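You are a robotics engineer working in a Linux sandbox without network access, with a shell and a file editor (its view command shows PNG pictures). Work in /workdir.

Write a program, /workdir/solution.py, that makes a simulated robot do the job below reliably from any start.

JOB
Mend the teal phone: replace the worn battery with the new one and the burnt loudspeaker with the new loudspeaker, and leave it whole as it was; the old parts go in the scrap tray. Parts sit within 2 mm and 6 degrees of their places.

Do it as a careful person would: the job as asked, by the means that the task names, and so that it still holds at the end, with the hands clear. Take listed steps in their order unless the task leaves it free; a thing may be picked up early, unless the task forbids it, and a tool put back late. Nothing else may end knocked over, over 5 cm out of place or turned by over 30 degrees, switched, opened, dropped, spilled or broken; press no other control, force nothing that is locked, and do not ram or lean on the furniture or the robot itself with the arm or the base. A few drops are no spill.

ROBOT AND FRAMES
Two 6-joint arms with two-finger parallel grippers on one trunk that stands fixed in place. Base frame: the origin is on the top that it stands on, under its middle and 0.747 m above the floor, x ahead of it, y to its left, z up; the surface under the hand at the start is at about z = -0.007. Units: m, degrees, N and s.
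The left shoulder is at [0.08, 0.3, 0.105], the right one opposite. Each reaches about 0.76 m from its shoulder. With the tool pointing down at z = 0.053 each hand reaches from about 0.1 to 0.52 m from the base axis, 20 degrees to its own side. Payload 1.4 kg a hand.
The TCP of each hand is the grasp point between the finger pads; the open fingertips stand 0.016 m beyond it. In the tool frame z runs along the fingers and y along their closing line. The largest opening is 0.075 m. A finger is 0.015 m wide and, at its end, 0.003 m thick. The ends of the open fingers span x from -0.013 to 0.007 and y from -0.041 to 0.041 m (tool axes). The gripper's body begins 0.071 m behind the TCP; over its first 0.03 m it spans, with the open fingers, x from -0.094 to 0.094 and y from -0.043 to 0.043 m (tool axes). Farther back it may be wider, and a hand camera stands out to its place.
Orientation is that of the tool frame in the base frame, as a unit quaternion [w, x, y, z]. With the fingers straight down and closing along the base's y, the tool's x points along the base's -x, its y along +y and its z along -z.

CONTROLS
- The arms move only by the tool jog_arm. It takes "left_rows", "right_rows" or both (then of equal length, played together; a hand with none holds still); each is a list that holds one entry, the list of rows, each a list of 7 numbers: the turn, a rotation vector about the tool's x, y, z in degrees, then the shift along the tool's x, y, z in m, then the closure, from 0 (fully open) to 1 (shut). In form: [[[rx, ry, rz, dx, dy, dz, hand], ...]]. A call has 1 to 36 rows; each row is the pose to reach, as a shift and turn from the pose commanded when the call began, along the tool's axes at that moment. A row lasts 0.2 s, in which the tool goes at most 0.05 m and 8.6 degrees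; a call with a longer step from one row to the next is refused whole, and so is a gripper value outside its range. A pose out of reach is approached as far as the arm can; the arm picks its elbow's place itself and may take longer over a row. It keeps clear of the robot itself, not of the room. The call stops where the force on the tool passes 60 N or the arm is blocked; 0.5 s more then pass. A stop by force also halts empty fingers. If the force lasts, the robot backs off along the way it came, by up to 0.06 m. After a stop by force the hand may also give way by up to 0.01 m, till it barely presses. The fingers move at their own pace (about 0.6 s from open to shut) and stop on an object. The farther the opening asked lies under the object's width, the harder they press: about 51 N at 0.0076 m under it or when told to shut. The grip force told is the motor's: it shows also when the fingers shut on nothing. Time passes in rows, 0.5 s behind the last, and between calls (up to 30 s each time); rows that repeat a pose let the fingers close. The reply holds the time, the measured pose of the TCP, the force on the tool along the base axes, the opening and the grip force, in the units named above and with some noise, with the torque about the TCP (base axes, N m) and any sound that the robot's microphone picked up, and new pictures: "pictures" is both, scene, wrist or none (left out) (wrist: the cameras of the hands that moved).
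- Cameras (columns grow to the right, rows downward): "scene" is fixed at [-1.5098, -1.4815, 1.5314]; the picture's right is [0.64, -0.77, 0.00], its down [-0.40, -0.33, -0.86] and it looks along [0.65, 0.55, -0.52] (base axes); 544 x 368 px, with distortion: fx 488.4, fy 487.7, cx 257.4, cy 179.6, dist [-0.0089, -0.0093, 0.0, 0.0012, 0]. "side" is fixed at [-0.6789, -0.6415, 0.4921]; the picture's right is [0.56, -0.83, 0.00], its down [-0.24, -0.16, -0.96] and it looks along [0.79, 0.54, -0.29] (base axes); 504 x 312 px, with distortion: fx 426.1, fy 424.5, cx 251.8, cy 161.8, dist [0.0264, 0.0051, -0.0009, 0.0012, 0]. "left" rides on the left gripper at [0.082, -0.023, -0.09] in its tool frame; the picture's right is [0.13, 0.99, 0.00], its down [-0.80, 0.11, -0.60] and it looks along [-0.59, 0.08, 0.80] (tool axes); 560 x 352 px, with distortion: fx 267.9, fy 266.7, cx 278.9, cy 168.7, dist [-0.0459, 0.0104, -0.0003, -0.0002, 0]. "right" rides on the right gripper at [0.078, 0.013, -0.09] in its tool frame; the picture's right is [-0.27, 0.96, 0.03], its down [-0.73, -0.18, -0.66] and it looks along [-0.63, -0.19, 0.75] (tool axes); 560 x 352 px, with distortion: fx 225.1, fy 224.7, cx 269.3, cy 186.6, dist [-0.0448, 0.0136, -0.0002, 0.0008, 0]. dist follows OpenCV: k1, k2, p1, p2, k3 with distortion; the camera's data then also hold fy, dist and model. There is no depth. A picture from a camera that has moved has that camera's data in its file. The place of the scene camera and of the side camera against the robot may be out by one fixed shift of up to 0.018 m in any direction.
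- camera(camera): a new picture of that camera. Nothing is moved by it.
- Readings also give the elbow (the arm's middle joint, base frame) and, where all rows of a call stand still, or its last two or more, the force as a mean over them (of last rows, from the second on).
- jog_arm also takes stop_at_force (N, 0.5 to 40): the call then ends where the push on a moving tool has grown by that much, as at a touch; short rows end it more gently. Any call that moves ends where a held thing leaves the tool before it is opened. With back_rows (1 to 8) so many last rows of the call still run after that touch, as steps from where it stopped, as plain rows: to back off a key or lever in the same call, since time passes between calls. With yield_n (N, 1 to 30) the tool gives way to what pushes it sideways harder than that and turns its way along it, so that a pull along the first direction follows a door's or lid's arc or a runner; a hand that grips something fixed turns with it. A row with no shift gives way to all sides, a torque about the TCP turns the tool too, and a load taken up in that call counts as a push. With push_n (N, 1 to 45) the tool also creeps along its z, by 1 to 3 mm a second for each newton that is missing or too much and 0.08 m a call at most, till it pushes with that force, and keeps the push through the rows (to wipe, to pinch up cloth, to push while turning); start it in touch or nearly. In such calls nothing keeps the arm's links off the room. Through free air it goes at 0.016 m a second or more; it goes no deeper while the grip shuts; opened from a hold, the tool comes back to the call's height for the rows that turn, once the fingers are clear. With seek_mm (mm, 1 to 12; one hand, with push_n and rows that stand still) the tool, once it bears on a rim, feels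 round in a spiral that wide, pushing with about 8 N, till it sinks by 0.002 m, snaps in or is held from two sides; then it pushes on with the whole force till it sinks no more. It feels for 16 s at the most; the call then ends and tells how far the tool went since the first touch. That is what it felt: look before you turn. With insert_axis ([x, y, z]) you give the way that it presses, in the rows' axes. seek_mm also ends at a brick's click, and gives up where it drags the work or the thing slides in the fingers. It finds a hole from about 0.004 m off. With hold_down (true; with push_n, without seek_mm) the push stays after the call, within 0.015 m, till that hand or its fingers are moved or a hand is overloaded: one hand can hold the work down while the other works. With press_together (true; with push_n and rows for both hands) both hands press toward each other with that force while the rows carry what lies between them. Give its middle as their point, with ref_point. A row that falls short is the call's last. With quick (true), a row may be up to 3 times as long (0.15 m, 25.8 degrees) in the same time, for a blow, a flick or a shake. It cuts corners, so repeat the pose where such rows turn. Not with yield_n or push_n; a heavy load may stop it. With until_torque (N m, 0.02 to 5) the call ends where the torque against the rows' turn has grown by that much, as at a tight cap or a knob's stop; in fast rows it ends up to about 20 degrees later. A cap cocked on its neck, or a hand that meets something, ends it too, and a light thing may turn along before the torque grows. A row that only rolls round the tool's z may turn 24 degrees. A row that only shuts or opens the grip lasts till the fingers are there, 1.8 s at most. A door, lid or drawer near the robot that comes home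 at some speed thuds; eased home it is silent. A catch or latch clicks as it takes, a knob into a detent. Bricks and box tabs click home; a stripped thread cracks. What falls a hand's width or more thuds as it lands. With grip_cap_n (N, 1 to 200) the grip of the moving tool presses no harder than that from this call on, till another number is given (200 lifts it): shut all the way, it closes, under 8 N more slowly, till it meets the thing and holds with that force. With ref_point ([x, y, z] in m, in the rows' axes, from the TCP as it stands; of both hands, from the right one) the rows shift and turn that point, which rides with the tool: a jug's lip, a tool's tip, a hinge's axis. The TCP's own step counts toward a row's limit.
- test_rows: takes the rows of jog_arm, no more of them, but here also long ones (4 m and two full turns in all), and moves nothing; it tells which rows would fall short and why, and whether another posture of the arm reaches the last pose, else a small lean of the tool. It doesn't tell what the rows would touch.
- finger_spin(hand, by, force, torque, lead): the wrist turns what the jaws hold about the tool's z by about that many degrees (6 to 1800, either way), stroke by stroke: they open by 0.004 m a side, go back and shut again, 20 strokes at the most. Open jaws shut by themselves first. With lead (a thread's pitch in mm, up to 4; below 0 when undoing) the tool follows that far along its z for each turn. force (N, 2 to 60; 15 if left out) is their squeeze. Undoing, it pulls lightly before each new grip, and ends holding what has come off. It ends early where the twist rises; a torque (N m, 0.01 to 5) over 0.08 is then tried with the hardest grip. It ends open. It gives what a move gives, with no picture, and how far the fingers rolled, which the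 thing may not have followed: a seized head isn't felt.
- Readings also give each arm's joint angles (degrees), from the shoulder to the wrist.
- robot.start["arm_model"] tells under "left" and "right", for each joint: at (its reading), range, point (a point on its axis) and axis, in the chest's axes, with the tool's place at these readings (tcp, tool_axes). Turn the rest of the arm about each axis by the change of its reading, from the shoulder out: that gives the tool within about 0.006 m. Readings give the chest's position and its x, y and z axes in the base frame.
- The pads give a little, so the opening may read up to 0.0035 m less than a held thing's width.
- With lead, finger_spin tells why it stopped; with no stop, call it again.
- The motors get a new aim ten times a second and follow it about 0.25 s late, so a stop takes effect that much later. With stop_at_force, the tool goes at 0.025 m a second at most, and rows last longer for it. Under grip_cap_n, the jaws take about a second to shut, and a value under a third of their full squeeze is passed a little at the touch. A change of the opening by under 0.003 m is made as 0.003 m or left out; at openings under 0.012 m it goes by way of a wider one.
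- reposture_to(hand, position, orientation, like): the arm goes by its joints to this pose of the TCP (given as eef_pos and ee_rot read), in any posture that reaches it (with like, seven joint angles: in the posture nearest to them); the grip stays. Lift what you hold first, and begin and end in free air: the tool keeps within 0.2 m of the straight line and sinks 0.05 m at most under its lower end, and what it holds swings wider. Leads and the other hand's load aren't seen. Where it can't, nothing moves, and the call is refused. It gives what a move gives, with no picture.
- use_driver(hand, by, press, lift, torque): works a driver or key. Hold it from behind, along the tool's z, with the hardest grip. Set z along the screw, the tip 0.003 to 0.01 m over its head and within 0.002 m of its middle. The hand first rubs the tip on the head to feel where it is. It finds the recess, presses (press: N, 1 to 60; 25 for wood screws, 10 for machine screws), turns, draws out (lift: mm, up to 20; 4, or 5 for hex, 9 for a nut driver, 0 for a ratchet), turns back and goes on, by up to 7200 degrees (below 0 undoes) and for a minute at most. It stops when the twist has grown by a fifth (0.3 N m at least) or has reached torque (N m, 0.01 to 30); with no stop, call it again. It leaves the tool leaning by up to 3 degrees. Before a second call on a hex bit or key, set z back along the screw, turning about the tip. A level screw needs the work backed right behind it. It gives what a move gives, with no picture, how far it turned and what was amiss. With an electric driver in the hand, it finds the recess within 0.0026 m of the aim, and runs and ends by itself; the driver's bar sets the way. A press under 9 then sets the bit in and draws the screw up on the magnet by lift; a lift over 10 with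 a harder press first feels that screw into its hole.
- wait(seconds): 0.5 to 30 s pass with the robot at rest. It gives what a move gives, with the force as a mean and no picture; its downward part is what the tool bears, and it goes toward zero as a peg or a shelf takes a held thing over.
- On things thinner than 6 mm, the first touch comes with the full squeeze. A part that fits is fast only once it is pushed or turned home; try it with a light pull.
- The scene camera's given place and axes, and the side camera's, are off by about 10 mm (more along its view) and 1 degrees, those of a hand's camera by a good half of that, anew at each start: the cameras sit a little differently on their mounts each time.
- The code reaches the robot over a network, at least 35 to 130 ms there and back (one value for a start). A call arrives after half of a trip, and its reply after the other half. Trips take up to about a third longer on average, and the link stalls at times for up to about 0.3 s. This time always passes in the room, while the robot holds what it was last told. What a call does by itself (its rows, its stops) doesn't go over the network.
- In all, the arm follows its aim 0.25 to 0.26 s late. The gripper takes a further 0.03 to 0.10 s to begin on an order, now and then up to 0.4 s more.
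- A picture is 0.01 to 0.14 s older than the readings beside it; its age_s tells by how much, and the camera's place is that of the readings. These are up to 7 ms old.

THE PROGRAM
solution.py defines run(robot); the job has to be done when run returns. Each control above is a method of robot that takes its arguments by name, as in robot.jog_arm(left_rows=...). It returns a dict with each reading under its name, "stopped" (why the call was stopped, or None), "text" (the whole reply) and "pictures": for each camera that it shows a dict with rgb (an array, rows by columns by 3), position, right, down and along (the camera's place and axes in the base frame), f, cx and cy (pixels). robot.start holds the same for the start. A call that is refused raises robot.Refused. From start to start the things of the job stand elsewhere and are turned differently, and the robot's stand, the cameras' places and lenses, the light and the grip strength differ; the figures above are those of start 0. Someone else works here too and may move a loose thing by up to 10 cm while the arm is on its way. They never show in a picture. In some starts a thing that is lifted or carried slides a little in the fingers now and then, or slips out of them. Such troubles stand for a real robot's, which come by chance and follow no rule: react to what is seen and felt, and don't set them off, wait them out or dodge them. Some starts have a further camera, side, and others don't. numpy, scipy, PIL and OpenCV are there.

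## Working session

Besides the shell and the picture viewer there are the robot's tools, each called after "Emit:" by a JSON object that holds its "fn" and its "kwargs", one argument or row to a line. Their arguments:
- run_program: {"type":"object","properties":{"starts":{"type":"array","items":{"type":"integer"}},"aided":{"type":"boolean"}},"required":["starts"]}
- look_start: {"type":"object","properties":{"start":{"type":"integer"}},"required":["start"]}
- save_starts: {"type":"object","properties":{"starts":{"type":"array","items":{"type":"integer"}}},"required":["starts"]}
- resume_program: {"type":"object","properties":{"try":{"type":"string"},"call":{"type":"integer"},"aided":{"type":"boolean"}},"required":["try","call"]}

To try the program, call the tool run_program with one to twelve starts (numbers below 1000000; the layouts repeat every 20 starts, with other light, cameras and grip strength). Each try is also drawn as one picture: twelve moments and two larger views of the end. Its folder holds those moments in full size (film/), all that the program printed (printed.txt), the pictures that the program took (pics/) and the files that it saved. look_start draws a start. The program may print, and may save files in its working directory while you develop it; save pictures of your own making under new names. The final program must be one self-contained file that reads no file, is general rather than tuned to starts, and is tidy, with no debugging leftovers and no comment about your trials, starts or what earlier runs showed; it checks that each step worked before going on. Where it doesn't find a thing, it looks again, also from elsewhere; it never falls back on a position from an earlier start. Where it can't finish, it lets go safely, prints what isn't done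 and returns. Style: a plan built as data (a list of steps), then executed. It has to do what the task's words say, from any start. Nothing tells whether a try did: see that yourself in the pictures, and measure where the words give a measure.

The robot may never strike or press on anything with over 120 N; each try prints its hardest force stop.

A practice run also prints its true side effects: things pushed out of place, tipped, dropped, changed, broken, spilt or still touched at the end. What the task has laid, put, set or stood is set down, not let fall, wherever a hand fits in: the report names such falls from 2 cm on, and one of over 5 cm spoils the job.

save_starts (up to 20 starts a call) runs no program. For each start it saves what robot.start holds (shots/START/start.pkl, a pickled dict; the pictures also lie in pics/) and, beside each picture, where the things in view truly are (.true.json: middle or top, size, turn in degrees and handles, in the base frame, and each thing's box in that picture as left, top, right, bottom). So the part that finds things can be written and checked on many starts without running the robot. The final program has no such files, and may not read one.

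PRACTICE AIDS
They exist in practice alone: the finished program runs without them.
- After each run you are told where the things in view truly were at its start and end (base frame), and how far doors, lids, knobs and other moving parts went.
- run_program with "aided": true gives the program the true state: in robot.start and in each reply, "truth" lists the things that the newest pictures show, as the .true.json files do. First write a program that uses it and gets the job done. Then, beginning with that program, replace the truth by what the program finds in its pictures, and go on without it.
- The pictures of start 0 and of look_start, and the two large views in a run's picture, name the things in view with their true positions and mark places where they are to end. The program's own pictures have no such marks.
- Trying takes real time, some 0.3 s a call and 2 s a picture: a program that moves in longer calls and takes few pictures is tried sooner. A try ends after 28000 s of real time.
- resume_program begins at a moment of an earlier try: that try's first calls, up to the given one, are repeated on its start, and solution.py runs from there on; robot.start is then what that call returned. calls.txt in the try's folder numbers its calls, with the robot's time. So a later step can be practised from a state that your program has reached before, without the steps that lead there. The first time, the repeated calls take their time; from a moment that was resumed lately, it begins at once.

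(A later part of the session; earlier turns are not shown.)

```bash
cd /workdir; cat src/d_belief.py src/e_arm.py src/f_world.py
```

```text
# ------------------------------------------------------------------------------------------ belief


def difference(a, b):
    return untwist(inv(a) @ b) if a.ndim == 2 else b - a


class Belief:
    """Kalman filter over named vectors and poses; the error of a pose is a twist in its own axes."""

    def __init__(self):
        self.values, self.index, self.covariance = {}, {}, np.zeros((0, 0))

    def changed(self, change):
        values = dict(self.values)
        for name, index in self.index.items():
            if change[index].any():
                value = values[name]
                values[name] = value @ twist(change[index]) if value.ndim == 2 else value + change[index]
        return values

    def sensitivity(self, f):
        return slope(lambda change: np.atleast_1d(f(self.changed(change))), len(self.covariance))

    def define(self, name, f, sigma):
        """Sets an entry to a function of all entries, give or take sigma."""
        value = f(self.values)
        if name not in self.index:
            self.values[name] = value
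            self.index[name] = len(self.covariance) + np.arange(len(sigma))
            self.covariance = np.pad(self.covariance, (0, len(sigma)))
        index, step = self.index[name], np.eye(len(self.covariance))
        step[index] = self.sensitivity(lambda values: difference(value, f(values)))
        self.values[name], self.covariance = value, step @ self.covariance @ step.T
        self.loosen(name, sigma)

    def loosen(self, name, sigma):
        self.covariance[self.index[name], self.index[name]] += np.square(sigma)

    def spread(self, f, sigma):
        H = self.sensitivity(f)
        return H @ self.covariance @ H.T + np.diag(np.square(sigma))

    def update(self, f, sigma, outcome, left_over=0):
        """Takes in that f, give or take sigma, was found at outcome with the covariance left_over."""
        prior = self.spread(f, sigma)
        gain = self.covariance @ self.sensitivity(f).T @ inv(prior)
        start, pull = f(self.values), outcome - f(self.values)
        reached = outcome - np.square(sigma) * np.linalg.solve(prior, np.atleast_1d(outcome - start))
        for _ in range(3):
            pull = np.atleast_1d(pull + reached - f(self.changed(gain @ np.atleast_1d(pull))))
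        self.values = self.changed(gain @ pull)
        self.covariance -= gain @ (prior - left_over) @ gain.T
        self.covariance = (self.covariance + self.covariance.T) / 2


# --------------------------------------------------------------------------------------------- arm

FULL_OPENING = 75.2
STIFFNESS = np.array([1.4, 1.4, 1.4, 0.175, 0.175, 0.175])  # N m per degree
FRICTION = np.array([0.4, 1.3, 1.1, 1.2, 0.9, 0.9])  # how far an aim has to lead its joint
SAG = np.array([0.05, 0.3, 0.12, 0, 0.05, 0])  # where a joint rests against its aim
BACKLASH = np.array([0.2, 0, 0, 0, 0, 0])
FLEX = np.array([0, 0.06, 0.07, 0.2, 0.17, 0.09])  # share of the lead that the links give behind the motors
SHAKE = np.array([0.72, 1.8, -1.25, 1.8, 1.2, 1.2])  # swing of the aims that overcomes the friction
BREAKAWAY = np.array([0.45, 2.25, 1.15, 1.3, 1.35, 0.9])  # height of a short pulse that just moves a joint
SCATTER = np.array([0.1, 0.06, 0.08, 0.06, 0.05, 0.05])  # how far a joint strays from where a pulse should take it
RINGING = np.array([1, -1, 1, -1, 1, -1, 0.7, -0.4, 0])


class Arm:
    """Drives one arm by joint aims and keeps its latest readings."""

    def __init__(self, robot, name):
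        self.robot, self.name, self.side = robot, name, 1 if name == "left" else -1
        self.sounds, self.opening, self.links = "", FULL_OPENING, np.zeros(6)
        self.shoulder, self.parking, self.has_touched = np.array([60, 300 * self.side]), 0, False
        self.threshold = {way: BREAKAWAY.copy() for way in (1, -1)}
        self.read(robot.start)
        self.aim = self.angles.copy()

    def read(self, reply):
        """Joint angles, refined by the pose of the tool, which is read more finely."""
        def reading(key):
            return np.array(reply[f"{self.name}_{key}"], float)

        tool = shift(*1000 * reading("eef_pos"))
        tool[:3, :3] = Rotation.from_quat(np.roll(reading("ee_rot"), -1)).as_matrix()
        angles = np.delete(reading("joint angles"), 2)
        hand, J = forward(angles, self.side)
        weighted = J.T * [0.1, 0.1, 0.1, 0.5, 0.5, 0.5]
        self.angles = angles + np.linalg.solve(weighted @ J + np.eye(6), weighted @ pose_error(tool @ TCP_TO_HAND, hand))
        self.links = np.clip(self.links, self.angles - BACKLASH, self.angles + BACKLASH)
        self.gap, self.force = 1000 * reading("finger_gap"), reading("wrist_force")
        self.sounds += str(reply.get("heard") or "")

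    @property
    def heard_snap(self):
        return self.sounds.rfind("snap") > self.sounds.rfind("pop")

    @property
    def bent(self):
        return self.links + 0.45 * np.tanh(FLEX * (self.angles - self.aim) / 0.45)

    def tool(self, angles):
        return forward(angles, self.side)[0] @ inv(TCP_TO_HAND)

    def play(self, aims):
        """Plays joint aims, five a second; tells whether they all ran."""
        for first in range(0, len(aims), 36):
            chunk = aims[first:first + 36]
            steps = [untwist(inv(self.tool(self.aim)) @ self.tool(aim)) for aim in chunk]
            rows = [np.r_[step[3:], step[:3] / 1000, 1 - self.opening / FULL_OPENING].tolist() for step in steps]
            reply = self.robot.jog_arm(**{f"{self.name}_rows": [rows]}, quick=True)
            self.read(reply)
            self.aim = np.array(chunk[-1])
            trace("play", self, reply, rows=len(rows))  # DEV
            if reply["stopped"] or any("out of reach" in key for key in reply):
                self.reset_aim()
                return False
        return True

    def reset_aim(self):
        """Makes the commanded pose a known one again after a call that was cut short."""
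        self.aim = np.clip(self.angles - SAG, JOINT_LOW, JOINT_HIGH)
        tool = self.tool(self.aim)
        self.read(self.robot.reposture_to(
            hand=self.name, position=(tool[:3, 3] / 1000).tolist(), like=np.insert(self.aim, 2, 0).tolist(),
            orientation=np.roll(Rotation.from_matrix(tool[:3, :3]).as_quat(), 1).tolist()))
        trace("reset", self, {})  # DEV

    def open(self, opening):
        self.opening = float(np.clip(opening, 0, FULL_OPENING))
        self.play([self.aim] * 3)

    def relax(self):
        self.play(np.linspace(self.aim, self.angles - SAG, 4)[1:])

    def follow(self, path):
        """Moves through joint angles, each aim leading its joint by the friction."""
        ways = np.clip(np.diff([self.angles, *path], axis=0) * len(path) / 0.15, -1, 1)
        aims = np.array(path) + ways * (FRICTION + BACKLASH) - SAG
        return self.play([self.angles + 0.8 * ways[0] * FRICTION - SAG, *aims, aims[-1], aims[-1], path[-1] - SAG])

    def shake(self, rest, swing):
        """Frees the joints of their friction by a small vibration that dies away at rest."""
        return self.play(rest - SAG + np.outer(RINGING, swing * SHAKE))

    def settle(self, goal, tolerance):
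        """Eases the hand to within a tolerance of its pose at goal, by those joints that add the least scatter."""
        J = forward(goal, self.side)[1] / np.array(tolerance)[:, None]

        def outlook(used):
            step = np.linalg.lstsq(J * used, J @ error, rcond=None)[0] * used
            scatter = (J * J).sum(0) @ (used * SCATTER ** 2 + (0.1 * step) ** 2)
            return norm(J @ (error - step)) ** 2 + scatter * min(1, attempt / 3), used, step

        for attempt in range(8):
            error = goal - self.bent
            print("      settle", f2(J @ error * tolerance), "|", f2(error))  # DEV
            if abs(J @ error).max() < 1:
                return
            choices = product((0, 1) if abs(error[0]) > 1.25 * BACKLASH[0] else (0,), *[(0, 1)] * 5)
            self.tap(min(map(outlook, list(choices)[1:]))[2])

    def tap(self, step):
        """Inches joints on by short pulses; learns from the outcome what it takes to break each one free."""
        ways, start = np.sign(step) * (abs(step) > 0.03), self.angles
        step = ways ** 2 * (self.links + step + ways * BACKLASH - start)
        peak = step + np.where(ways > 0, self.threshold[1], self.threshold[-1]) * ways
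        self.play([start - SAG + lead for lead in (peak, step) * 3])
        LOG[-1].update(used=ways != 0, step=step, peak=peak, got=self.angles - start)  # DEV
        for way, threshold in self.threshold.items():
            short = (start + step - self.angles) * way * (ways == way)
            threshold[:] = np.clip(threshold + np.clip(short / (1 + abs(step)), -0.2, 0.2), 0.5 * BREAKAWAY, 1.5 * BREAKAWAY)


# ------------------------------------------------------------------------------------------- world

PLAY = np.array([0.22, 0.1, 0.1, 0.2, 0.2, 0.15])
FAIR_SCORE, GOOD_SCORE, SURE_SCORE = 0.32, 0.42, 0.58
CELL = 4
MAT, DARK, BRIGHT, RED = range(4)


class Bench:
    """A map of what the bench shows from above: bare mat, dark things, bright things and the red tray."""

    def __init__(self, z):
        self.points = bench_points(CELL, z)
        self.votes = np.zeros(self.points.shape[:2] + (4,), np.float32)

    def kinds(self, view, camera, before):
        image, shown = view.colours_at(apply(inv(camera), self.points), before)
        mat = norm(image / (norm(image, axis=2, keepdims=True) + 1) - view.mat / norm(view.mat), axis=2) < 0.13
        red = image[..., 0] > 1.8 * image[..., 1:].max(2)
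        bright = image.mean(2) > 0.65 * np.percentile(view.image.mean(2), 99)
        return np.eye(4)[np.select([mat, red, bright], [MAT, RED, BRIGHT], DARK)] * shown[..., None]

    def add(self, view, camera, before):
        distance = norm(self.points - camera[:3, 3], axis=2, keepdims=True)
        self.votes += self.kinds(view, camera, before) * (distance < 620) * (300 / distance) ** 4

    def share(self, kind):
        return self.votes[..., kind] / (self.votes.sum(2) + 1e-6)

    def at(self, grid, points):
        return nearest(grid, (points[..., :2] - self.points[0, 0, :2]) / CELL)

    def peaks(self, grid, count):
        grid, found = np.float32(grid), []
        for _ in range(count):
            column, row = cv2.minMaxLoc(grid)[3]
            found.append(self.points[row, column, :2].astype(float))
            cv2.circle(grid, (column, row), 80 // CELL, -1, -1)
        return found


def depth_in(mask):
    """How far each cell of the map lies inside a mask."""
    return CELL * cv2.distanceTransform(np.uint8(mask), cv2.DIST_L2, 5)


class World:
    """What is known of the things and the hands, kept up by the hand cameras."""

    def __init__(self, robot):
        self.robot, self.belief = robot, Belief()
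        self.arms = [Arm(robot, "left"), Arm(robot, "right")]
        self.seated = ["worn battery", "burnt speaker", "upper cover", "lower cover", "shell"]
        self.loose, self.held, self.last_angles = set(), {}, {arm.name: arm.angles for arm in self.arms}
        self.belief.define("scale", lambda _: np.zeros(1), [2.6])
        self.belief.define("table", lambda _: np.array([-6.0]), [5])
        self.bench, self.tray, self.open_ground = Bench(self.table + 10), None, (np.eye(4), -np.inf, np.inf)
        for arm in self.arms:
            picture = robot.start["pictures"][arm.name]
            camera = shift(*1000 * np.array(picture["position"]))
            camera[:3, :3] = Rotation.from_matrix(np.c_[picture["right"], picture["down"], picture["along"]]).as_matrix()
            self.belief.define(arm.name + " mount", lambda _: inv(forward(arm.angles, arm.side)[0]) @ camera,
                               [4, 4, 6, 0.4, 0.4, 0.4])
            self.belief.define(arm.name + " offset", lambda _: np.zeros(6), [1.2, 1.5, 2, 3, 2.5, 2.5])
            self.belief.define(arm.name + " play", lambda _: np.zeros(6), PLAY)

    @property
    def size(self):
        return 1 + self.belief.values["scale"][0] / 100

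    @property
    def table(self):
        return self.belief.values["table"][0]

    def offset(self, arm, values=None):
        values = values or self.belief.values
        return values[arm.name + " offset"] + values[arm.name + " play"]

    def hand(self, arm, values=None):
        return forward(arm.bent + self.offset(arm, values), arm.side)[0]

    def camera(self, arm, values=None):
        return self.hand(arm, values) @ (values or self.belief.values)[arm.name + " mount"]

    def seat(self, part, values=None):
        values = values or self.belief.values
        return values["phone"] @ shift(*apply(zoom(values["scale"][0]), SEATS[part]))

    def pose(self, thing, values=None):
        values = values or self.belief.values
        if thing in self.seated:
            return self.seat(thing, values)
        for arm in self.arms:
            if self.held.get(arm.name) == thing:
                return self.hand(arm, values) @ values[thing]
        return values[thing]

    def along_hand(self, part, sigma):
        """An uncertainty along the axes of a hand, in the axes of the part that it holds."""
        return (np.reshape(sigma, (2, 3)) @ abs(self.belief.values[part][:3, :3])).ravel()

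    def attach(self, arm, part):
        """Notes that the fingers have shut on a part, which sets it square between them."""
        def hold(values):
            x, _, z, _, pitch, _ = untwist(inv(self.hand(arm, values)) @ self.pose(part, values) @ inv(square))
            return twist([x, 0, z, 0, pitch, 0]) @ square

        square = turn("z", 90 * round(heading(inv(self.hand(arm)) @ self.pose(part)) / 90))
        self.belief.define(part, hold, np.zeros(6))
        self.belief.loosen(part, self.along_hand(part, [0.7, 0.2, 0.4, 0.7, 1.5, 0.5]))
        self.forget(part)
        self.held[arm.name] = part

    def detach(self, part):
        """Notes that a part now lies loose about where it was held or seated."""
        self.belief.define(part, lambda values: self.pose(part, values), [1, 1, 1, 1.5, 1.5, 1.5])
        self.forget(part)
        self.loose.add(part)

    def fasten(self, part):
        self.forget(part)
        self.seated.append(part)

    def forget(self, part):
        self.seated = [other for other in self.seated if other != part]
        self.held = {name: other for name, other in self.held.items() if other != part}
        self.loose.discard(part)

    def faces(self, thing):
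        if thing != "phone":
            return drawing(thing)
        parts = sorted(self.seated, key=lambda part: SEATS[part][2])
        return drawing("holder") + drawing("frame") + [
            face for part in parts for face in placed(drawing(part), shift(*SEATS[part]))]

    def picture(self, arm):
        """Takes a picture; the arm's play is known the less the farther it has moved since the last one."""
        kept = np.exp(-(abs(arm.angles - self.last_angles[arm.name]).max() + 3) / 40)
        self.belief.define(arm.name + " play", lambda values: kept * values[arm.name + " play"],
                           PLAY * np.sqrt(1 - kept ** 2))
        self.last_angles[arm.name] = arm.angles
        reply = self.robot.camera(camera=arm.name)
        trace("picture", arm, reply, world=self)  # DEV
        return View(reply["pictures"][arm.name])

    def layers(self, arm, thing):
        """The faces behind a thing and before it, in camera axes."""
        to_camera, scale = inv(self.camera(arm)), zoom(self.belief.values["scale"][0])
        things = {thing, "phone", self.held.get(arm.name, thing), *self.loose}
        order = sorted(things, key=lambda name: self.pose(name)[2, 3] - 15 * (name == "phone"))
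        drawn = [placed(self.faces(name), to_camera @ self.pose(name) @ scale) for name in order]
        drawn.append(placed(finger_faces(arm.gap), to_camera @ self.hand(arm)))
        return sum(drawn[:order.index(thing)], []), sum(drawn[order.index(thing) + 1:], [])

    def in_hand(self, arm):
        """The faces of the fingers and of what they hold, in camera axes."""
        values, part = self.belief.values, self.held.get(arm.name)
        faces = placed(drawing(part), values[part] @ zoom(values["scale"][0])) if part else []
        return placed(faces + finger_faces(arm.gap), inv(values[arm.name + " mount"]))

    def see_fingers(self, arm, view):
        def seen(values):
            return np.r_[untwist(mount @ inv(values[arm.name + " mount"])), 0]

        mount, noise = self.belief.values[arm.name + " mount"], [0.2, 0.1, 0.2, 0.1, 0.1, 0.1, 0.01]
        found = fit(view, [], finger_faces(arm.gap), [], inv(mount), 0, self.belief.spread(seen, noise))
        trace("fit", arm, None, thing="fingers", fit=found)  # DEV
        if found.score > GOOD_SCORE:
            self.belief.update(seen, noise, found.change, found.covariance)
        return found.score > GOOD_SCORE

    def match(self, arm, view, thing):
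        """Fits a thing's drawing to the picture and takes the outcome in; gives the score."""
        def seen(values):
            return np.r_[untwist(inv(self.camera(arm, values) @ pose) @ self.pose(thing, values)), values["scale"] - scale]

        pose, scale = inv(self.camera(arm)) @ self.pose(thing), self.belief.values["scale"][0]
        behind, before = self.layers(arm, thing)
        noise = np.r_[0.05, 0.05, 0.1, np.array([12, 12, 4, 25]) / radius("frame" if thing == "phone" else thing)]
        found = fit(view, behind, self.faces(thing), before, pose, scale, self.belief.spread(seen, noise))
        trace("fit", arm, None, thing=thing, fit=found)  # DEV
        self.belief.update(seen, noise, found.change, found.covariance)
        return found.score * min(1, found.share / (0.03 if thing == "phone" else 0.35 if thing in self.held.values() else 0.55))

    def best_match(self, arm, view, thing, guesses, least, enough, margin):
        """Matches a thing after each guess (a change of the belief) and keeps the best outcome; gives its score or 0."""
        start, best, best_score = self.belief, self.belief, 0
        for guess in guesses:
            self.belief = deepcopy(start)
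            guess()
            score = self.match(arm, view, thing)
            if score > max(least, best_score + margin):
                best, best_score = self.belief, score
            if score > enough:
                break
        self.belief = best
        return best_score

    def spot(self, arm, view, thing, heights, allowed):
        """Looks for a thing anywhere in a picture, with its top near one of the heights over the bench."""
        def suppose(place):
            def level(values):
                camera = self.camera(arm, values)
                ray, z = camera[:3, :3] @ seen[:3, 3], values["table"][0] + height * (1 + values["scale"][0] / 100)
                return flat(*camera[:3, 3] + ray * (z - camera[2, 3]) / ray[2], heading(camera @ seen))

            seen, height = inv(self.camera(arm)) @ place, place[2, 3] - self.table
            return lambda: self.belief.define(thing, level, [8, 8, 0.4, 0.2, 0.2, 7] if thing == "phone" else [5, 5, 7, 2, 2, 7])

        name = thing if thing != "phone" else "shell" if "shell" in self.seated else "frame"
        places = [place @ turn("z", yaw) for height in heights for place in
                  likely_places(view, self.camera(arm), name, self.table + height, self.in_hand(arm), allowed)
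                  for yaw in (0, 180)]
        return self.best_match(arm, view, thing, [suppose(place) for place in places], GOOD_SCORE, 1, 0)

    def see(self, arm, view, thing):
        """Follows a thing in a picture; where it matches badly, the thing or the arm may have shifted."""
        def loosened(amount):
            if thing == "phone":
                return lambda: self.belief.loosen(arm.name + " play", amount * PLAY)
            sigma = [1, 1, 0.3, 0.2, 0.2, 1] if thing in self.loose else self.along_hand(thing, [1, 0.1, 0.3, 0.2, 1.5, 0.3])
            return lambda: self.belief.loosen(thing, amount * np.array(sigma))

        return self.best_match(arm, view, thing, [loosened(0.2), loosened(4)], FAIR_SCORE, SURE_SCORE, 0.06)

    def look(self, arm, *things):
        view = self.picture(arm)
        return all([self.see(arm, view, thing) for thing in things])
```

```bash
cd /workdir; cat src/g_motion.py src/h_search.py
```

```text
# ------------------------------------------------------------------------------------------ motion

WRIST = np.array([44, 0, 183])
CARRY_HEIGHT = 58
ROUGH = np.array([1.0, 1.0, 1.2, 1.2, 1.2, 1.0])
EXACT = np.array([0.3, 0.3, 0.5, 0.8, 0.8, 0.3])


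class Setback(Exception):
    """Something has not gone as it should."""


def require(condition, complaint):
    if not condition:
        raise Setback(complaint)


def within_limits(q):
    return bool(np.all((q > JOINT_LOW) & (q < JOINT_HIGH)))


def angles_for(world, arm, pose):
    """The joint readings at which the hand is at a pose."""
    return inverse(pose, arm.side) - world.offset(arm)


def reach(arm, xy):
    return norm(np.asarray(xy)[:2] - arm.shoulder)


def raised(world, pose):
    return shift(z=max(0, world.table + CARRY_HEIGHT - pose[2, 3])) @ pose


def drawn_back(world, xy):
    """A place, or the nearest one on open ground."""
    frame, low, high = world.open_ground
    return apply(frame, np.clip(apply(inv(frame), [*xy, 0]), low, high))[:2]


def is_open(world, xy):
    return norm(drawn_back(world, xy) - xy) < 1


def line(arm, start, end, pace):
    """Joint angles that take the wrist along a straight line that skirts the shoulder, pace millimetres a row."""
    a, b = forward(start, arm.side)[0], forward(end, arm.side)[0]
    rows, path = int(max(norm(b[:3, 3] - a[:3, 3]) / pace, abs(end - start).max() / 8) + 0.99), []
    for t in np.arange(1, rows + 1) / max(rows, 1):
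        q = start + t * (end - start)
        T = forward(q, arm.side)[0]
        swung, direct = apply(T, WRIST), apply(a + t * (b - a), WRIST)
        too_near = max(0, min(reach(arm, swung), 250) / reach(arm, direct) - 1)
        direct[:2] += too_near * (direct[:2] - arm.shoulder)
        straight = inverse(shift(*direct - swung) @ T, arm.side, q)
        path.append(np.clip(q if np.isnan(straight).any() else straight, JOINT_LOW, JOINT_HIGH))
    return path


def check_hold(world, arm):
    part = world.held.get(arm.name)
    if part and arm.gap < GRIPS[part].width * world.size - 5:
        world.detach(part)
        raise Setback(f"the {part} slipped out of the fingers")


def move(world, arm, *poses, pace=30):
    """Goes to the last pose by way of those before it that the arm reaches."""
    path, stations = [arm.angles], [angles_for(world, arm, pose) for pose in poses]
    require(not np.isnan(stations[-1]).any(), "a place is out of reach")
    for q in stations:
        path += [] if np.isnan(q).any() else line(arm, path[-1], q, pace)
    if len(path) > 1:
        arm.follow(path[1:])
    check_hold(world, arm)
    require(abs(arm.angles - path[-1]).max() < 6, f"the {arm.name} arm was stopped on its way")


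def travel(world, arm, pose):
    """Goes up and across to a pose in free air."""
    start, end = raised(world, world.hand(arm)), raised(world, pose)
    detour = [shift(*drawn_back(world, T[:2, 3]) - T[:2, 3]) @ T for T in (start, end)]
    move(world, arm, start, *detour * int(norm(end[:2, 3] - start[:2, 3]) > 90), end)


def post(arm, bearing):
    """A high pose near the shoulder, turned outward by bearing."""
    return flat(*arm.shoulder, 0, bearing * arm.side) @ shift(170, 0, 135)


def park(world, arm):
    if norm(world.hand(arm)[:3, 3] - post(arm, arm.parking)[:3, 3]) > 40:
        travel(world, arm, post(arm, arm.parking))


def bring_over(world, arm, pose):
    """Brings one hand over a pose, with the other one out of its way."""
    park(world, world.arms[arm is world.arms[0]])
    travel(world, arm, pose)


def lookout(world, arm, xy, height=100):
    """A pose from which the camera sees a place on the bench, or as near to one as the arm gets."""
    bearing = np.degrees(np.arctan2(*(xy - arm.shoulder)[::-1]))
    for short in range(0, 600, 20):
        distance = max(reach(arm, xy) - short - 15, 170)
        pose = flat(*arm.shoulder, world.table + height, bearing) @ flat(distance, 0, 0, -0.3 * bearing)
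        pose = pose @ turn("y", -min(short / 3, 24))
        if within_limits(angles_for(world, arm, pose)):
            return pose
    return post(arm, 0)


def align(world, arm, goal, things, tolerance):
    """Looks and corrects in turn till the hand is at goal(), a pose that goes with the things in view."""
    for _ in range(6):
        angles = angles_for(world, arm, goal())
        require(abs(angles - arm.angles).max() < 15, "a place is out of reach")
        arm.settle(angles, tolerance)
        check_hold(world, arm)
        seen = world.look(arm, *things)
        print("      ALIGN", f2(pose_error(goal(), world.hand(arm))))  # DEV
        if not seen or all(abs(pose_error(goal(), world.hand(arm))) < 1.5 * tolerance):
            return


def push(world, arm, way, forces):
    """Presses (way -1) or pulls (way 1) straight along the vertical with each force in turn; gives the travel."""
    start = arm.angles
    J = forward(start + world.offset(arm), arm.side)[1]
    step, per_newton = np.linalg.solve(J, [0, 0, way, 0, 0, 0]), way * np.degrees(J[2]) / 1000 / STIFFNESS
    for force in forces:
        arm.shake(start + 4 * step + force * per_newton, 1 if way > 0 else 0.7)
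        print("      PUSH", way * force, f2(J @ (arm.angles - start)), arm.sounds)  # DEV
        yield way * J[2] @ (arm.angles - start)


def feel(world, arm, goal, things):
    """Touches down where the hand should meet something at goal(), and looks how far off that is."""
    align(world, arm, lambda: shift(z=3) @ goal(), things, ROUGH)
    list(push(world, arm, -1, (2, 6)))
    arm.relax()
    require(world.look(arm, *things), f"lost sight of the {things[0]}")
    print("      FELT", things, f2(pose_error(goal(), world.hand(arm))), world.size)  # DEV


def note_contact(world, arm, goal, sigma):
    world.belief.update(lambda values: goal(values)[2:3, 3] - world.hand(arm, values)[2, 3], [sigma], 0)


# ------------------------------------------------------------------------------------------ search


def nearer_arm(world, xy):
    return min(world.arms, key=lambda arm: reach(arm, xy))


def look_at(world, xy):
    """Has the nearer hand take a picture of a place on the bench."""
    arm = nearer_arm(world, xy)
    if arm.name not in world.held:
        arm.opening = FULL_OPENING
    bring_over(world, arm, lookout(world, arm, xy))
    return arm, world.picture(arm)


def chart(world, arm, bearings):
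    """Swings a hand round its shoulder and enters what it sees in the map of the bench."""
    for bearing in bearings:
        travel(world, arm, post(arm, bearing))
        view = world.picture(arm)
        world.bench.add(view, world.camera(arm), world.in_hand(arm))
    return view


def survey(world):
    """Learns where the cameras sit against the fingers and roughly maps the bench."""
    for arm in world.arms:
        seen = []
        for arm.opening, bearings in ((FULL_OPENING, [-35]), (50, [-65]), (25, [0])):
            seen.append(world.see_fingers(arm, chart(world, arm, bearings)))
        require(any(seen), f"the {arm.name} camera doesn't show its fingers")


def find_phone(world):
    x, y = world.bench.points[..., 0], world.bench.points[..., 1]
    likely = blur(world.bench.share(DARK) - world.bench.share(BRIGHT), 30 / CELL) * (abs(x - 320) < 150) * (abs(y) < 250)
    for xy in world.bench.peaks(likely, 4):
        for _ in range(2):
            found = world.spot(*look_at(world, xy), "phone", [HEIGHT["phone"]], lambda p: norm(p[..., :2] - xy, axis=-1) < 100)
            if not found:
                break
            xy = world.pose("phone")[:2, 3]
        else:
            return
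    raise Setback("the phone is nowhere to be seen")


def mark_open_ground(world):
    """Bounds the ground for the hands: tall things stand behind the phone, and the mat may end at a wall."""
    phone = world.pose("phone")
    frame = flat(*phone[:2, 3], 0, (heading(phone) + 90) % 180 - 90)
    mat = apply(inv(frame), world.bench.points[world.bench.share(MAT) > 0.5])
    right, left = np.percentile(np.r_[mat[:, 1], 0], [0.5, 99.5])
    world.open_ground = frame, (-np.inf, min(right + 130, -380), 0), (50, max(left - 130, 380), 0)
    for arm in world.arms:
        arm.parking = max(bearing * is_open(world, post(arm, bearing)[:2, 3]) for bearing in range(0, 46, 5))


def check_phone(world):
    if not world.see(*look_at(world, world.pose("phone")[:2, 3]), "phone"):
        find_phone(world)


def calibrate(world):
    """Learns the errors of both arms from views of the phone, then maps the bench anew."""
    xy = world.pose("phone")[:2, 3]
    world.bench = Bench(world.table + 10)
    for arm in sorted(world.arms, key=lambda arm: reach(arm, xy)):
        arm.opening, seen = FULL_OPENING, []
        for height, swing in ((110, 0), (80, 25), (65, -25)):
            pose = lookout(world, arm, xy, height) @ turn("z", swing * arm.side)
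            if within_limits(angles_for(world, arm, pose)):
                bring_over(world, arm, pose)
                seen.append(world.look(arm, "phone"))
        require(any(seen), f"the {arm.name} camera doesn't show the phone")
        chart(world, arm, np.linspace(-65, arm.parking, 4))


def chart_tray(world, bench):
    """Takes the tray's pose from a map, if the whole tray shows in it."""
    red = cv2.morphologyEx(np.uint8(bench.share(RED) > 0.5), cv2.MORPH_OPEN, np.ones((4, 4)))
    if red.sum() * CELL ** 2 < 2000:
        world.tray = None
        return False
    cells = bench.points[red > 0][:, :2]
    middle = bench.peaks(blur(np.float32(red), 50 / CELL), 1)[0]
    middle, sides, yaw = cv2.minAreaRect(cells[norm(cells - middle, axis=1) < 150])
    world.tray = flat(*middle, world.table + 4, yaw + 90 * (sides[1] > sides[0]))
    print("      TRAY", f1(middle), f1(sides), yaw)  # DEV
    return 135 < max(sides) < 205 and 100 < min(sides) < 160


def see_tray(world, arm, view):
    bench = Bench(world.table + 22)
    bench.add(view, world.camera(arm), world.in_hand(arm))
    return chart_tray(world, bench)


def tray_is_there(world, arm):
    """Tells whether the camera shows the tray where it was, as far as the hand leaves it in sight."""
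    kinds = world.bench.kinds(world.picture(arm), world.camera(arm), world.in_hand(arm))
    beyond = (abs(apply(inv(world.tray), world.bench.points))[..., :2] - (82, 60)).max(2)
    inside, outside = kinds[beyond < -18].sum(0), kinds[(beyond > 25) & (beyond < 80)].sum(0)
    print("      TRAY there", inside, outside)  # DEV
    return inside[MAT] + outside[RED] + 5 < 0.1 * inside[RED]


def find_tray(world):
    if world.tray is None:
        chart_tray(world, world.bench)
    for xy in SWEEP:
        if see_tray(world, *look_at(world, drawn_back(world, xy if world.tray is None else world.tray[:2, 3]))):
            return
    raise Setback("the scrap tray is nowhere to be seen")


SWEEP = np.array([(x, y) for y in (330, 170, 10, -150, -310) for x in (220, 370)], float)


def haunts(world, part):
    """The places to look for a part, the likeliest first."""
    if part in world.belief.values:
        xy = world.pose(part)[:2, 3]
        yield from [xy] + [drawn_back(world, xy + step) for step in ((-60, 0), (0, 70), (0, -70))]
    yield from [world.pose(other)[:2, 3] for other in sorted(world.loose) if other.startswith("new")]
    bright = world.bench.share(BRIGHT)
    islands = blur(bright, 25 / CELL) - 1.5 * blur(1 - world.bench.share(MAT), 70 / CELL)
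    yield from [drawn_back(world, xy) for xy in world.bench.peaks(islands, 2) + list(SWEEP)]


def find(world, part):
    """Looks for a loose part, from one place after another."""
    def allowed(points):
        taken = [norm(points[..., :2] - world.pose(twin)[:2, 3], axis=-1) < 15 for twin in twins]
        return (world.bench.at(cluttered, points) < 70) & (norm(points[..., :2] - xy, axis=-1) < 170) & ~np.any(taken, 0)

    twins = [other for other in [*world.loose, *world.seated] if other != part and radius(other) == radius(part)]
    cluttered = depth_in(world.bench.share(BRIGHT) > 0.3)
    for xy in list(haunts(world, part)):
        on_phone = part in world.loose and norm(xy - world.pose("phone")[:2, 3]) < 120
        if world.spot(*look_at(world, xy), part, [13 if part.startswith("new") else 9] + [41] * int(on_phone), allowed):
            world.loose.add(part)
            return
    raise Setback(f"the {part} is nowhere to be seen")
```

```bash
cd /workdir; cat src/i_skills.py src/j_plan.py
```

```text
# ---------------------------------------------------------------------------------------- handling

# The hand's turn against the part, the width between the fingers, how deep they go, the room beside each of them,
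# and how high over its seat the part comes to rest before it is pressed home.
Grip = namedtuple("Grip", "yaw width depth room proud")
GRIPS = {"shell": Grip(0, 61.65, 5, 6, 1.6),
         "upper cover": Grip(0, 56, 3.2, 5, 1.5), "lower cover": Grip(0, 56, 3.2, 5, 1.5),
         "worn battery": Grip(0, 49.65, 2.4, 3.5, 1.3), "new battery": Grip(0, 49.65, 2.4, 5, 1.3),
         "burnt speaker": Grip(90, 13.3, 2.3, 2.2, 1.2), "new speaker": Grip(90, 13.3, 2, 2.2, 1.2)}
PAD_GIVE = 0.85
GRIPPER_BACK = [(-94, y, 100) for y in (-43, 0, 43)]
Route = namedtuple("Route", "arm hold goal")


def holds(part):
    """Poses of a hand on a part, in the part's axes; a leaning hand reaches farther out or nearer in."""
    grip = GRIPS[part]
    for pitch, yaw in product(sorted(range(-30, 31, 6), key=abs), (grip.yaw, grip.yaw + 180)):
        corner = 7 * abs(np.sin(np.radians(pitch)))
        yield flat(0, 0, corner - grip.depth, yaw) @ shift(1 + pitch / 9) @ turn("y", -pitch)


def strain(world, arm, pose):
    """How awkward a hand pose is; infinite where the arm can't get to it from above."""
    room = min(reach(arm, point) for point in apply(pose, GRIPPER_BACK)) - 76
    if room < 0 or reach(arm, pose[:, 3]) > 580:
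        return np.inf
    angles = [angles_for(world, arm, T) for T in (pose, raised(world, pose))]
    if not all(map(within_limits, angles)):
        return np.inf
    return ((angles[1][2] - 100) / 50) ** 2 + (angles[1][3] / 84) ** 12 + (angles[1][5] / 95) ** 4 + 2 * np.exp(-room / 10)


def best_route(world, part, start, goals):
    """The easiest way to take a part from start to one of the goals (pose and cost) in one hold, or None."""
    options = [(arm, hold) for arm in world.arms for hold in holds(part)]
    if start is None:
        options = [(arm, inv(world.belief.values[part])) for arm in world.arms if world.held.get(arm.name) == part]
    best, least = None, np.inf
    for arm, hold in options:
        taking = 0 if start is None else strain(world, arm, start @ hold) + lean(hold) / 8
        for goal, cost in goals:
            if taking + cost < least:
                cost += taking + strain(world, arm, goal @ hold)
                if cost < least:
                    best, least = Route(arm, hold, goal), cost
    return best


def clearance(world, part):
    """For each cell of the map, how far it is from anything but bare mat and the part."""
    room = depth_in(cv2.medianBlur(np.uint8(world.bench.share(MAT) > 0.5), 5))
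    for other in (world.loose - {part}) | {"phone"}:
        x, y = abs(apply(inv(world.pose(other)), world.bench.points)[..., :2].T)
        length, width = SLABS["holder"][0][2:4] if other == "phone" else SLABS[other][MAIN[other]][2:4]
        room = np.minimum(room, np.hypot(np.maximum(x - length / 2, 0), np.maximum(y - width / 2, 0)).T)
    return room


def free_places(world, part):
    """Poses on bare mat for a part, each with a cost, the best first."""
    points, room = world.bench.points[::6, ::6], clearance(world, part)[::6, ::6]
    spare, places = room - max(radius(part), 38), []
    for (x, y, _), left in zip(points[spare > 5], spare[spare > 5]):
        if x > 160 and is_open(world, (x + 50, y)):
            cost = max(0, 40 - left) / 12 + norm((x, y) - world.pose("phone")[:2, 3]) / 400 + max(0, 1 - abs(y) / 150)
            places += [(flat(x, y, world.table + HEIGHT[part], yaw), cost) for yaw in range(0, 360, 45)]
    return sorted(places, key=lambda place: place[1])


def tray_places(world, part):
    """Poses in the scrap tray, at the end that has the more room."""
    def room(xyz):
        return min([norm(world.pose(other)[:3, 3] - xyz) for other in world.loose - {part}] + [60])

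    ends = apply(world.tray, [(way * (45 - radius(part) / 2), 0, HEIGHT[part]) for way in (1, -1)])
    return [(flat(*xyz, yaw), (60 - room(xyz)) / 5) for xyz in ends for yaw in range(0, 360, 30)]


def seat_places(world, part):
    return [(world.seat(part), 0)]


def take(world, part, route):
    """Grips a part, pulls it out of the phone if it sits there, and lifts it."""
    def over(height):
        return lambda values=None: shift(z=height) @ world.pose(part, values) @ route.hold

    arm, grip, seated = route.arm, GRIPS[part], part in world.seated
    guide, small = ["phone" if seated else part], grip.width < 30
    arm.opening = min(grip.width * world.size + 2 * grip.room + 10, FULL_OPENING)
    bring_over(world, arm, over(0)())
    require(world.look(arm, *guide), f"the {guide[0]} isn't where it was")
    if not (seated if small else arm.has_touched):
        arm.opening = max(grip.width - 25, 3)
        move(world, arm, over(grip.depth + 10)(), pace=12)
        world.look(arm, *guide)
        feel(world, arm, over(grip.depth), guide)
        if not small:
            world.belief.loosen(arm.name + " mount", [0.1, 0.3, 1, 0, 0, 0])
            arm.has_touched = True
        note_contact(world, arm, over(grip.depth), 0.1)
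        move(world, arm, over(grip.depth + 6)(), pace=6)
    arm.opening = min(grip.width * world.size + 2 * grip.room, FULL_OPENING)
    move(world, arm, over(grip.depth + 9)(), pace=12)
    require(world.look(arm, *guide), f"the {guide[0]} isn't where it was")
    align(world, arm, over(grip.depth + 2.5), guide, ROUGH)
    align(world, arm, over(0), guide, ROUGH * [1, 1, 0.3, 1, 1, 1])
    arm.sounds = ""
    arm.open(0)
    expected = grip.width * world.size - PAD_GIVE
    print("      GAP", part, arm.gap, expected, world.size)  # DEV
    require(abs(arm.gap - expected) < 1.5 + 0.03 * expected, f"the fingers missed the {part}")
    if not small:
        world.belief.update(lambda values: grip.width * (1 + values["scale"] / 100) - PAD_GIVE, [0.25], arm.gap)
    world.look(arm, *guide)
    too_deep = pose_error(over(0)(), world.hand(arm))[2]
    print("      GRIPPED", f2(pose_error(over(0)(), world.hand(arm))), world.size)  # DEV
    require(abs(too_deep) < 0.4 + 0.25 * grip.depth, f"the fingers sit badly on the {part}")
    world.attach(arm, part)
    if seated:
        free = any(rise > 7 or "pop" in arm.sounds for rise in push(world, arm, 1, range(1, 23, 2)))
        if not free or arm.gap < expected - 4 and "pop" not in arm.sounds:
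            world.fasten(part)
            raise Setback(f"the {part} didn't come off")
    move(world, arm, shift(z=3) @ raised(world, world.hand(arm)), pace=12)
    world.look(arm, part)


def let_go(world, arm):
    """Opens the fingers a little and lifts the hand clear."""
    part = world.held.get(arm.name)
    arm.relax()
    if part:
        world.detach(part)
    if arm.opening == 0:
        arm.open(arm.gap + 2 * (GRIPS[part].room if part else 2.5))
    move(world, arm, raised(world, world.hand(arm)), pace=8)


def fetch(world, part, places):
    """Takes a part in a hold that reaches one of its places; where none does, it changes hold on the bench."""
    for _ in range(5):
        start = None if part in world.held.values() else world.pose(part)
        goals = places(world, part)
        route = best_route(world, part, start, goals)
        if route and start is None:
            return route
        if route:
            take(world, part, route)
            continue
        route = stopover(world, part, start, goals)
        if start is not None:
            take(world, part, route)
        lay_on_bench(world, part, route)
    raise Setback(f"no hold takes the {part} to its place")


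def stopover(world, part, start, goals):
    """A route to a free place from which a part can go on to its goals, or else to the place nearest to them."""
    def onward(pose):
        return min([strain(world, arm, pose @ hold) + cost for arm, hold, cost in last_holds] + [np.inf])

    last_holds = [(arm, hold, lean(hold) / 8 + min(strain(world, arm, goal @ hold) for goal, _ in goals[:24]))
                  for arm in world.arms for hold in holds(part)]
    last_holds = sorted(last_holds, key=lambda option: option[2])[:2]
    places = [(pose, cost + min(onward(pose), 20 + abs(pose_error(goals[0][0], pose)).sum() / 30))
              for pose, cost in free_places(world, part)[:900]]
    route = best_route(world, part, start, sorted(places, key=lambda place: place[1]))
    require(route, f"the {part} is out of reach")
    return route


def set_down(world, part, route):
    arm = route.arm
    resting = route.goal @ inv(world.belief.values[part])
    move(world, arm, shift(z=9) @ resting, pace=12)
    move(world, arm, shift(z=-6) @ resting, pace=3)
    print("      LAID", f2(pose_error(route.goal, world.pose(part))))  # DEV
    let_go(world, arm)
    return world.look(arm, part)


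def lay_on_bench(world, part, route):
    arm = route.arm
    bring_over(world, arm, route.goal @ inv(world.belief.values[part]))
    kinds = world.bench.kinds(view := world.picture(arm), world.camera(arm), world.in_hand(arm))
    below = kinds[norm(world.bench.points[..., :2] - route.goal[:2, 3], axis=2) < max(radius(part), 38)].sum(0)
    print("      BELOW", below)  # DEV
    if below[MAT] < 0.75 * below.sum():
        world.bench.add(view, world.camera(arm), world.in_hand(arm))
        raise Setback(f"something lies where the {part} was to go")
    world.see(arm, view, part)
    require(set_down(world, part, route), f"the {part} doesn't lie where it was set down")


def put_down(world, part):
    """Frees the hand of a part, whether it can be seen or not."""
    route = best_route(world, part, None, free_places(world, part))
    require(route, f"there is no room for the {part}")
    bring_over(world, route.arm, route.goal @ route.hold)
    set_down(world, part, route)


def set_aside(world, part):
    if part not in world.loose or world.bench.at(clearance(world, part), world.pose(part)[:3, 3]) < radius(part):
        lay_on_bench(world, part, fetch(world, part, free_places))


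def in_tray(world, part):
    return part in world.loose and all(abs(apply(inv(world.tray), world.pose(part)[:3, 3])) < (80, 60, 25))


def scrap(world, part):
    if not in_tray(world, part):
        route = fetch(world, part, tray_places)
        bring_over(world, route.arm, shift(z=70) @ route.goal @ route.hold)
        if not tray_is_there(world, route.arm):
            find_tray(world)
            route = fetch(world, part, tray_places)
            bring_over(world, route.arm, route.goal @ route.hold)
        set_down(world, part, route)
    require(in_tray(world, part), f"the {part} isn't in the scrap tray")


def misfit(world, part):
    """How far the ends of a part are from where they belong, seen from above."""
    x, y, _, _, _, yaw = untwist(inv(world.seat(part)) @ world.pose(part))
    return np.hypot(x, y) + abs(np.radians(yaw)) * radius(part)


def set_in(world, part):
    """Sets a part on its seat, presses it with the fingers still on it and lets go; tells whether it snapped in."""
    def over(height):
        return lambda values=None: shift(z=height) @ world.seat(part, values) @ inv((values or world.belief.values)[part])

    arm, proud, things = fetch(world, part, seat_places).arm, GRIPS[part].proud, ["phone", part]
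    bring_over(world, arm, over(0)())
    require(world.look(arm, *things), f"lost sight of the phone or the {part}")
    arm.sounds = ""
    for allowance in (0.8, 0.9, 1, 1.2, np.inf):
        align(world, arm, over(proud + 5), things, ROUGH)
        align(world, arm, over(proud + 1.5), things, EXACT)
        print("      BEFORE", f2(untwist(inv(world.seat(part)) @ world.pose(part))))  # DEV
        list(push(world, arm, -1, (1, 4)))
        if arm.heard_snap:
            break
        require(world.look(arm, *things), f"lost sight of the phone or the {part}")
        print("      TOUCH", f2(untwist(inv(world.seat(part)) @ world.pose(part))))  # DEV
        note_contact(world, arm, over(proud), 0.3)
        print("      RESTS", f2(untwist(inv(world.seat(part)) @ world.pose(part))), misfit(world, part))  # DEV
        if misfit(world, part) < allowance:
            any(arm.heard_snap for _ in push(world, arm, -1, range(8, 37, 4)))
            break
    let_go(world, arm)
    world.look(arm, *things)
    print("      LEFT", part, arm.sounds, f2(untwist(inv(world.seat(part)) @ world.pose(part))))  # DEV
    return arm.heard_snap


def press_home(world, part):
    """Presses with the fingertips on a part that lies on its seat; tells whether it snapped in."""
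    def over(height):
        return lambda: shift(z=height + grip.depth) @ world.pose(part) @ hold

    grip, (arm, hold, _) = GRIPS[part], best_route(world, part, world.seat(part), seat_places(world, part))
    arm.opening, arm.sounds = max(grip.width - 25, 3), ""
    bring_over(world, arm, over(0)())
    align(world, arm, over(4), ["phone"], ROUGH)
    any(arm.heard_snap for _ in push(world, arm, -1, range(4, 49, 4)))
    let_go(world, arm)
    world.look(arm, "phone", part)
    print("      PRESSED", part, arm.sounds, f2(untwist(inv(world.seat(part)) @ world.pose(part))))  # DEV
    return arm.heard_snap


def install(world, part):
    require(set_in(world, part) or misfit(world, part) < 2 and press_home(world, part), f"the {part} doesn't snap in")
    world.fasten(part)


# -------------------------------------------------------------------------------------------- plan

PLAN = [
    (survey,),
    (find_phone,),
    (mark_open_ground,),
    (calibrate,),
    (find_tray,),
    (find, "new battery"),
    (find, "new speaker"),
    (set_aside, "shell"),
    (set_aside, "upper cover"),
    (set_aside, "lower cover"),
    (scrap, "worn battery"),
    (scrap, "burnt speaker"),
    (install, "new battery"),
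    (install, "new speaker"),
    (install, "upper cover"),
    (install, "lower cover"),
    (install, "shell"),
    (check_phone,),
]
ATTEMPTS = 7


def recover(world, part=None):
    """After a setback: lifts the hands and finds out where the phone and the step's part are."""
    for arm in world.arms:
        held = world.held.get(arm.name)
        if not held:
            let_go(world, arm)
            continue
        arm.relax()
        move(world, arm, raised(world, world.hand(arm)), pace=8)
        if not world.look(arm, held):
            put_down(world, held)
    if part:
        if part in world.seated and any("pop" in arm.sounds for arm in world.arms):
            world.detach(part)
        check_phone(world)
        if part in world.loose:
            find(world, part)


def carry_out(world, step, *arguments):
    for arm in world.arms:
        arm.sounds = ""
    for attempt in range(ATTEMPTS):
        try:
            mark(world, step, arguments)  # DEV
            if attempt:
                recover(world, *arguments)
            step(world, *arguments)
            state(world)  # DEV
            return True
        except (Setback, world.robot.Refused) as trouble:
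            print("Setback:", trouble)
    return False


def withdraw(world):
    """Lays down what is still held and takes the hands clear."""
    for part in list(world.held.values()):
        put_down(world, part)
    for arm in world.arms:
        let_go(world, arm)
        park(world, arm)


def run(robot):
    world, to_do = World(robot), list(PLAN)
    world, to_do = resumed(world, to_do)  # DEV
    while to_do and carry_out(world, *to_do[0]):
        to_do.pop(0)
    carry_out(world, withdraw)
    for step, *arguments in to_do:
        print("Not done:", step.__name__.replace("_", " "), *arguments)
    if not to_do:
        print("The phone is mended.")
```

```bash
cd /workdir; cat dev/lib.py dev/ed.py dev/v.py
```

```text
import glob,pickle,sys,time,copy,os
for f in sorted(glob.glob('/workdir/src/[a-z]_*.py')): exec(compile(open(f).read(),f,'exec'))
np.set_printoptions(suppress=True,linewidth=200,precision=2)
f2=lambda a:' '.join('%6.2f'%x for x in a)
f1=lambda a:' '.join('%.1f'%x for x in a)
LOG=[];CALLS=[0];QUIET=[False];WORLD=[None]
def snapshot(w):
    d={k:v for k,v in w.__dict__.items() if k not in('robot','arms')}
    return pickle.dumps((d,[{k:v for k,v in a.__dict__.items() if k!='robot'} for a in w.arms]))
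def restore(s,robot=None):
    d,arms=pickle.loads(s);w=World.__new__(World);w.__dict__.update(d);w.robot=robot;w.arms=[]
    for a in arms: x=Arm.__new__(Arm);x.__dict__.update(a);x.robot=robot;w.arms.append(x)
    return w
def trace(kind,arm,reply,**k):
    if kind=='fit':
        r=k['fit']
        if not QUIET[0]: print('      fit %-13s'%k['thing'],f2(r.change),'score %.2f share %.2f'%(r.score,r.share))
        return
    CALLS[0]+=1;e=dict(kind=kind,call=CALLS[0],arm=arm.name,q=arm.angles.copy(),aim=arm.aim.copy(),gap=float(arm.gap),o=reply)
    if kind=='picture':
        WORLD[0]=k['world'];e['world']=snapshot(k['world']);print('   #%d picture %s'%(CALLS[0],arm.name))
    else:
        extra={k:v for k,v in reply.items() if not k.startswith(('left_','right_','chest','time','text','truth','pict')) and 'allow' not in k and v is not None}
        print('   #%d %s %s n%d t%.0f'%(CALLS[0],kind,arm.name[0],k.get('rows',0),reply.get('time_s',0)),'p',f1(forward(arm.angles,arm.side)[0][:3,3]),'| dq',f1(arm.angles-arm.aim),'| F',f1(arm.force),'| gap %.1f'%arm.gap,extra or '')
    LOG.append(e)
def dump():
    if WORLD[0]: LOG.append(dict(kind='end',call=CALLS[0],world=snapshot(WORLD[0])))
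    pickle.dump(LOG,open('log.pkl','wb'))
def load(run): return pickle.load(open((glob.glob(f'/workdir/runs/{run}/log.pkl')+glob.glob(f'/workdir/runs/{run}_*/log.pkl'))[0],'rb'))
def shots(run):
    for e in load(run):
        if e['kind']=='picture':
            w=restore(e['world']);yield e,w,[a for a in w.arms if a.name==e['arm']][0],View(e['o']['pictures'][e['arm']])
def overlay(view,sc=3,both=True):
    sk,off,sure,res=view.last;(x,y),(h,w)=sk.corner,sk.image.shape[:2]
    up=lambda im:cv2.resize((255*(np.clip(im[...,::-1],0,255)/255.)**.65).astype(np.uint8),None,fx=sc,fy=sc,interpolation=cv2.INTER_CUBIC)
    im=up(view.image[y:y+h,x:x+w])
    for p,s,r in zip(sk.uv-sk.corner,sure/sk.weights,res):
        cv2.circle(im,tuple(np.round(((p+.5)*sc-.5)*16).astype(int)),18,(0,255,0) if s>.2 and abs(r)<.4 else (0,0,255) if s>.2 else (255,0,255),-1,cv2.LINE_AA,4)
    return np.hstack([im[::-1,::-1],up(sk.recoloured())[::-1,::-1]]) if both else im[::-1,::-1]
def tile(ims,cols,out='/workdir/pics/m.png'):
    rows=[]
    for i in range(0,len(ims),cols):
        r=ims[i:i+cols];H=max(a.shape[0] for a in r);rows.append(np.hstack([np.pad(a,((0,H-a.shape[0]),(0,2),(0,0))) for a in r]))
    W=max(a.shape[1] for a in rows);cv2.imwrite(out,np.vstack([np.pad(a,((0,2),(0,W-a.shape[1]),(0,0))) for a in rows]))
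def logged(main):
    def run(robot):
        import contextlib,traceback
        with open('trace.txt','w') as f, contextlib.redirect_stdout(f):
            try: main(robot)
            except BaseException: traceback.print_exc(file=f)
            finally: dump()
    return run
def orthoimg(v,A,s,hx,hy,k,z=0,before=[]):
    X,Y=np.meshgrid(np.arange(hx,-hx,-1/k),np.arange(hy,-hy,-1/k),indexing='ij')
    return v.colours_at(apply(A,np.stack([X,Y,0*X+z],-1)*s),before)
def gridded(im,hx,hy,k,step=5,gam=.75):
    im=np.ascontiguousarray(np.uint8(255*(np.clip(im[...,::-1],0,255)/255)**gam))
    for x in range(-int(hx//step)*step,int(hx)+1,step): r=int((hx-x)*k);cv2.line(im,(0,r),(8,r),(0,255,255));cv2.putText(im,str(x),(9,r+4),0,.35,(0,255,255))
    for y in range(-int(hy//step)*step,int(hy)+1,step): c=int((hy-y)*k);cv2.line(im,(c,0),(c,8),(0,255,255));cv2.putText(im,str(y),(c-8,19),0,.35,(0,255,255))
    return im
def resume(run,call,robot):
    e=[e for e in load(run) if e['call']==call and 'world' in e][-1];CALLS[0]=call;WORLD[0]=restore(e['world'],robot);return WORLD[0]
def state(w): print('STATE',{k:f1(untwist(w.pose(k))) for k in w.loose|({'phone'}&set(w.belief.values))},'scale %.3f table %.1f'%(w.size,w.table),[f1(w.belief.values[n+' offset']) for n in('left','right')])
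def steps(w,S):
    WORLD[0]=w
    for f,*a in S:
        print('STEP',f.__name__,a,'call',CALLS[0],'cpu %.0f'%time.process_time());LOG.append(dict(kind='step',call=CALLS[0],world=snapshot(w)))
        f(w,*a);state(w)
def tracked(run):
    import re
    T={};c=None
    for l in open(f'/workdir/runs/{run}/trace.txt'):
        if m:=re.match(r' *#(\d+) picture',l): c=int(m[1]);T[c]=[]
        if m:=re.match(r' *fit ([a-z ]+?) +-?\d',l): T[c].append(m[1])
    for e,w,a,v in shots(run):
        t=T.get(e['call'],[])
        if t and len(t)<6 and 'fingers' not in t and all(x in w.belief.values for x in t): yield e,w,a,v,list(dict.fromkeys(t))
RESUME=[None]
def mark(w,f,a):
    WORLD[0]=w;print('STEP',f.__name__,list(a),'call',CALLS[0],'cpu %.0f'%time.process_time());LOG.append(dict(kind='step',call=CALLS[0],world=snapshot(w),step=(f.__name__,*a)))
def resumed(w,todo):
    if not RESUME[0]: return w,todo
    run,call=RESUME[0];e=[e for e in load(run) if e['call']<=call and e['kind']=='step'][-1];w=resume(run,call,w.robot)
    return w,todo[[(f.__name__,*a) for f,*a in todo].index(e['step']):]
def sub(f,*pairs):
    f='/workdir/src/'+[x for x in __import__('os').listdir('/workdir/src') if x.startswith(f+'_')][0];s=open(f).read()
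    for a,b in zip(pairs[::2],pairs[1::2]):
        assert s.count(a)==1,(s.count(a),a);s=s.replace(a,b)
    open(f,'w').write(s)
def func(f,name,new):
    import re
    f='/workdir/src/'+[x for x in __import__('os').listdir('/workdir/src') if x.startswith(f+'_')][0];s=open(f).read()
    m=re.search(r'^( *)def %s\(.*\n(?:\n*\1 .*\n)+'%name,s,re.M);assert m,name
    a,b=s[:m.start()],s[m.end():]
    if not new: a=a.rstrip('\n')+'\n'
    open(f,'w').write(a+new+b)
# v.py cols scale run:call,call,... [crop=x0,y0,x1,y1]
from lib import *
cols,sc=int(sys.argv[1]),float(sys.argv[2]);ims=[];crop=None
for a in sys.argv[3:]:
    if a.startswith('crop='): crop=list(map(int,a[5:].split(',')));continue
    run,cs=a.split(':');P=[e for e in load(run) if e['kind']=='picture']
    for c in map(int,cs.split(',')):
        e=min(P,key=lambda e:abs(e['call']-c));im=e['o']['pictures'][e['arm']]['rgb'][::-1,::-1,::-1]
        if crop: im=im[crop[1]:crop[3],crop[0]:crop[2]]
        im=cv2.resize((255*(im/255.)**.75).astype(np.uint8),None,fx=sc,fy=sc,interpolation=cv2.INTER_CUBIC if sc>=1 else cv2.INTER_AREA)
        cv2.putText(im,f"{run} #{e['call']} {e['arm'][0]}",(3,14),0,0.45,(0,255,255),1);ims.append(im)
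tile(ims,cols)
```

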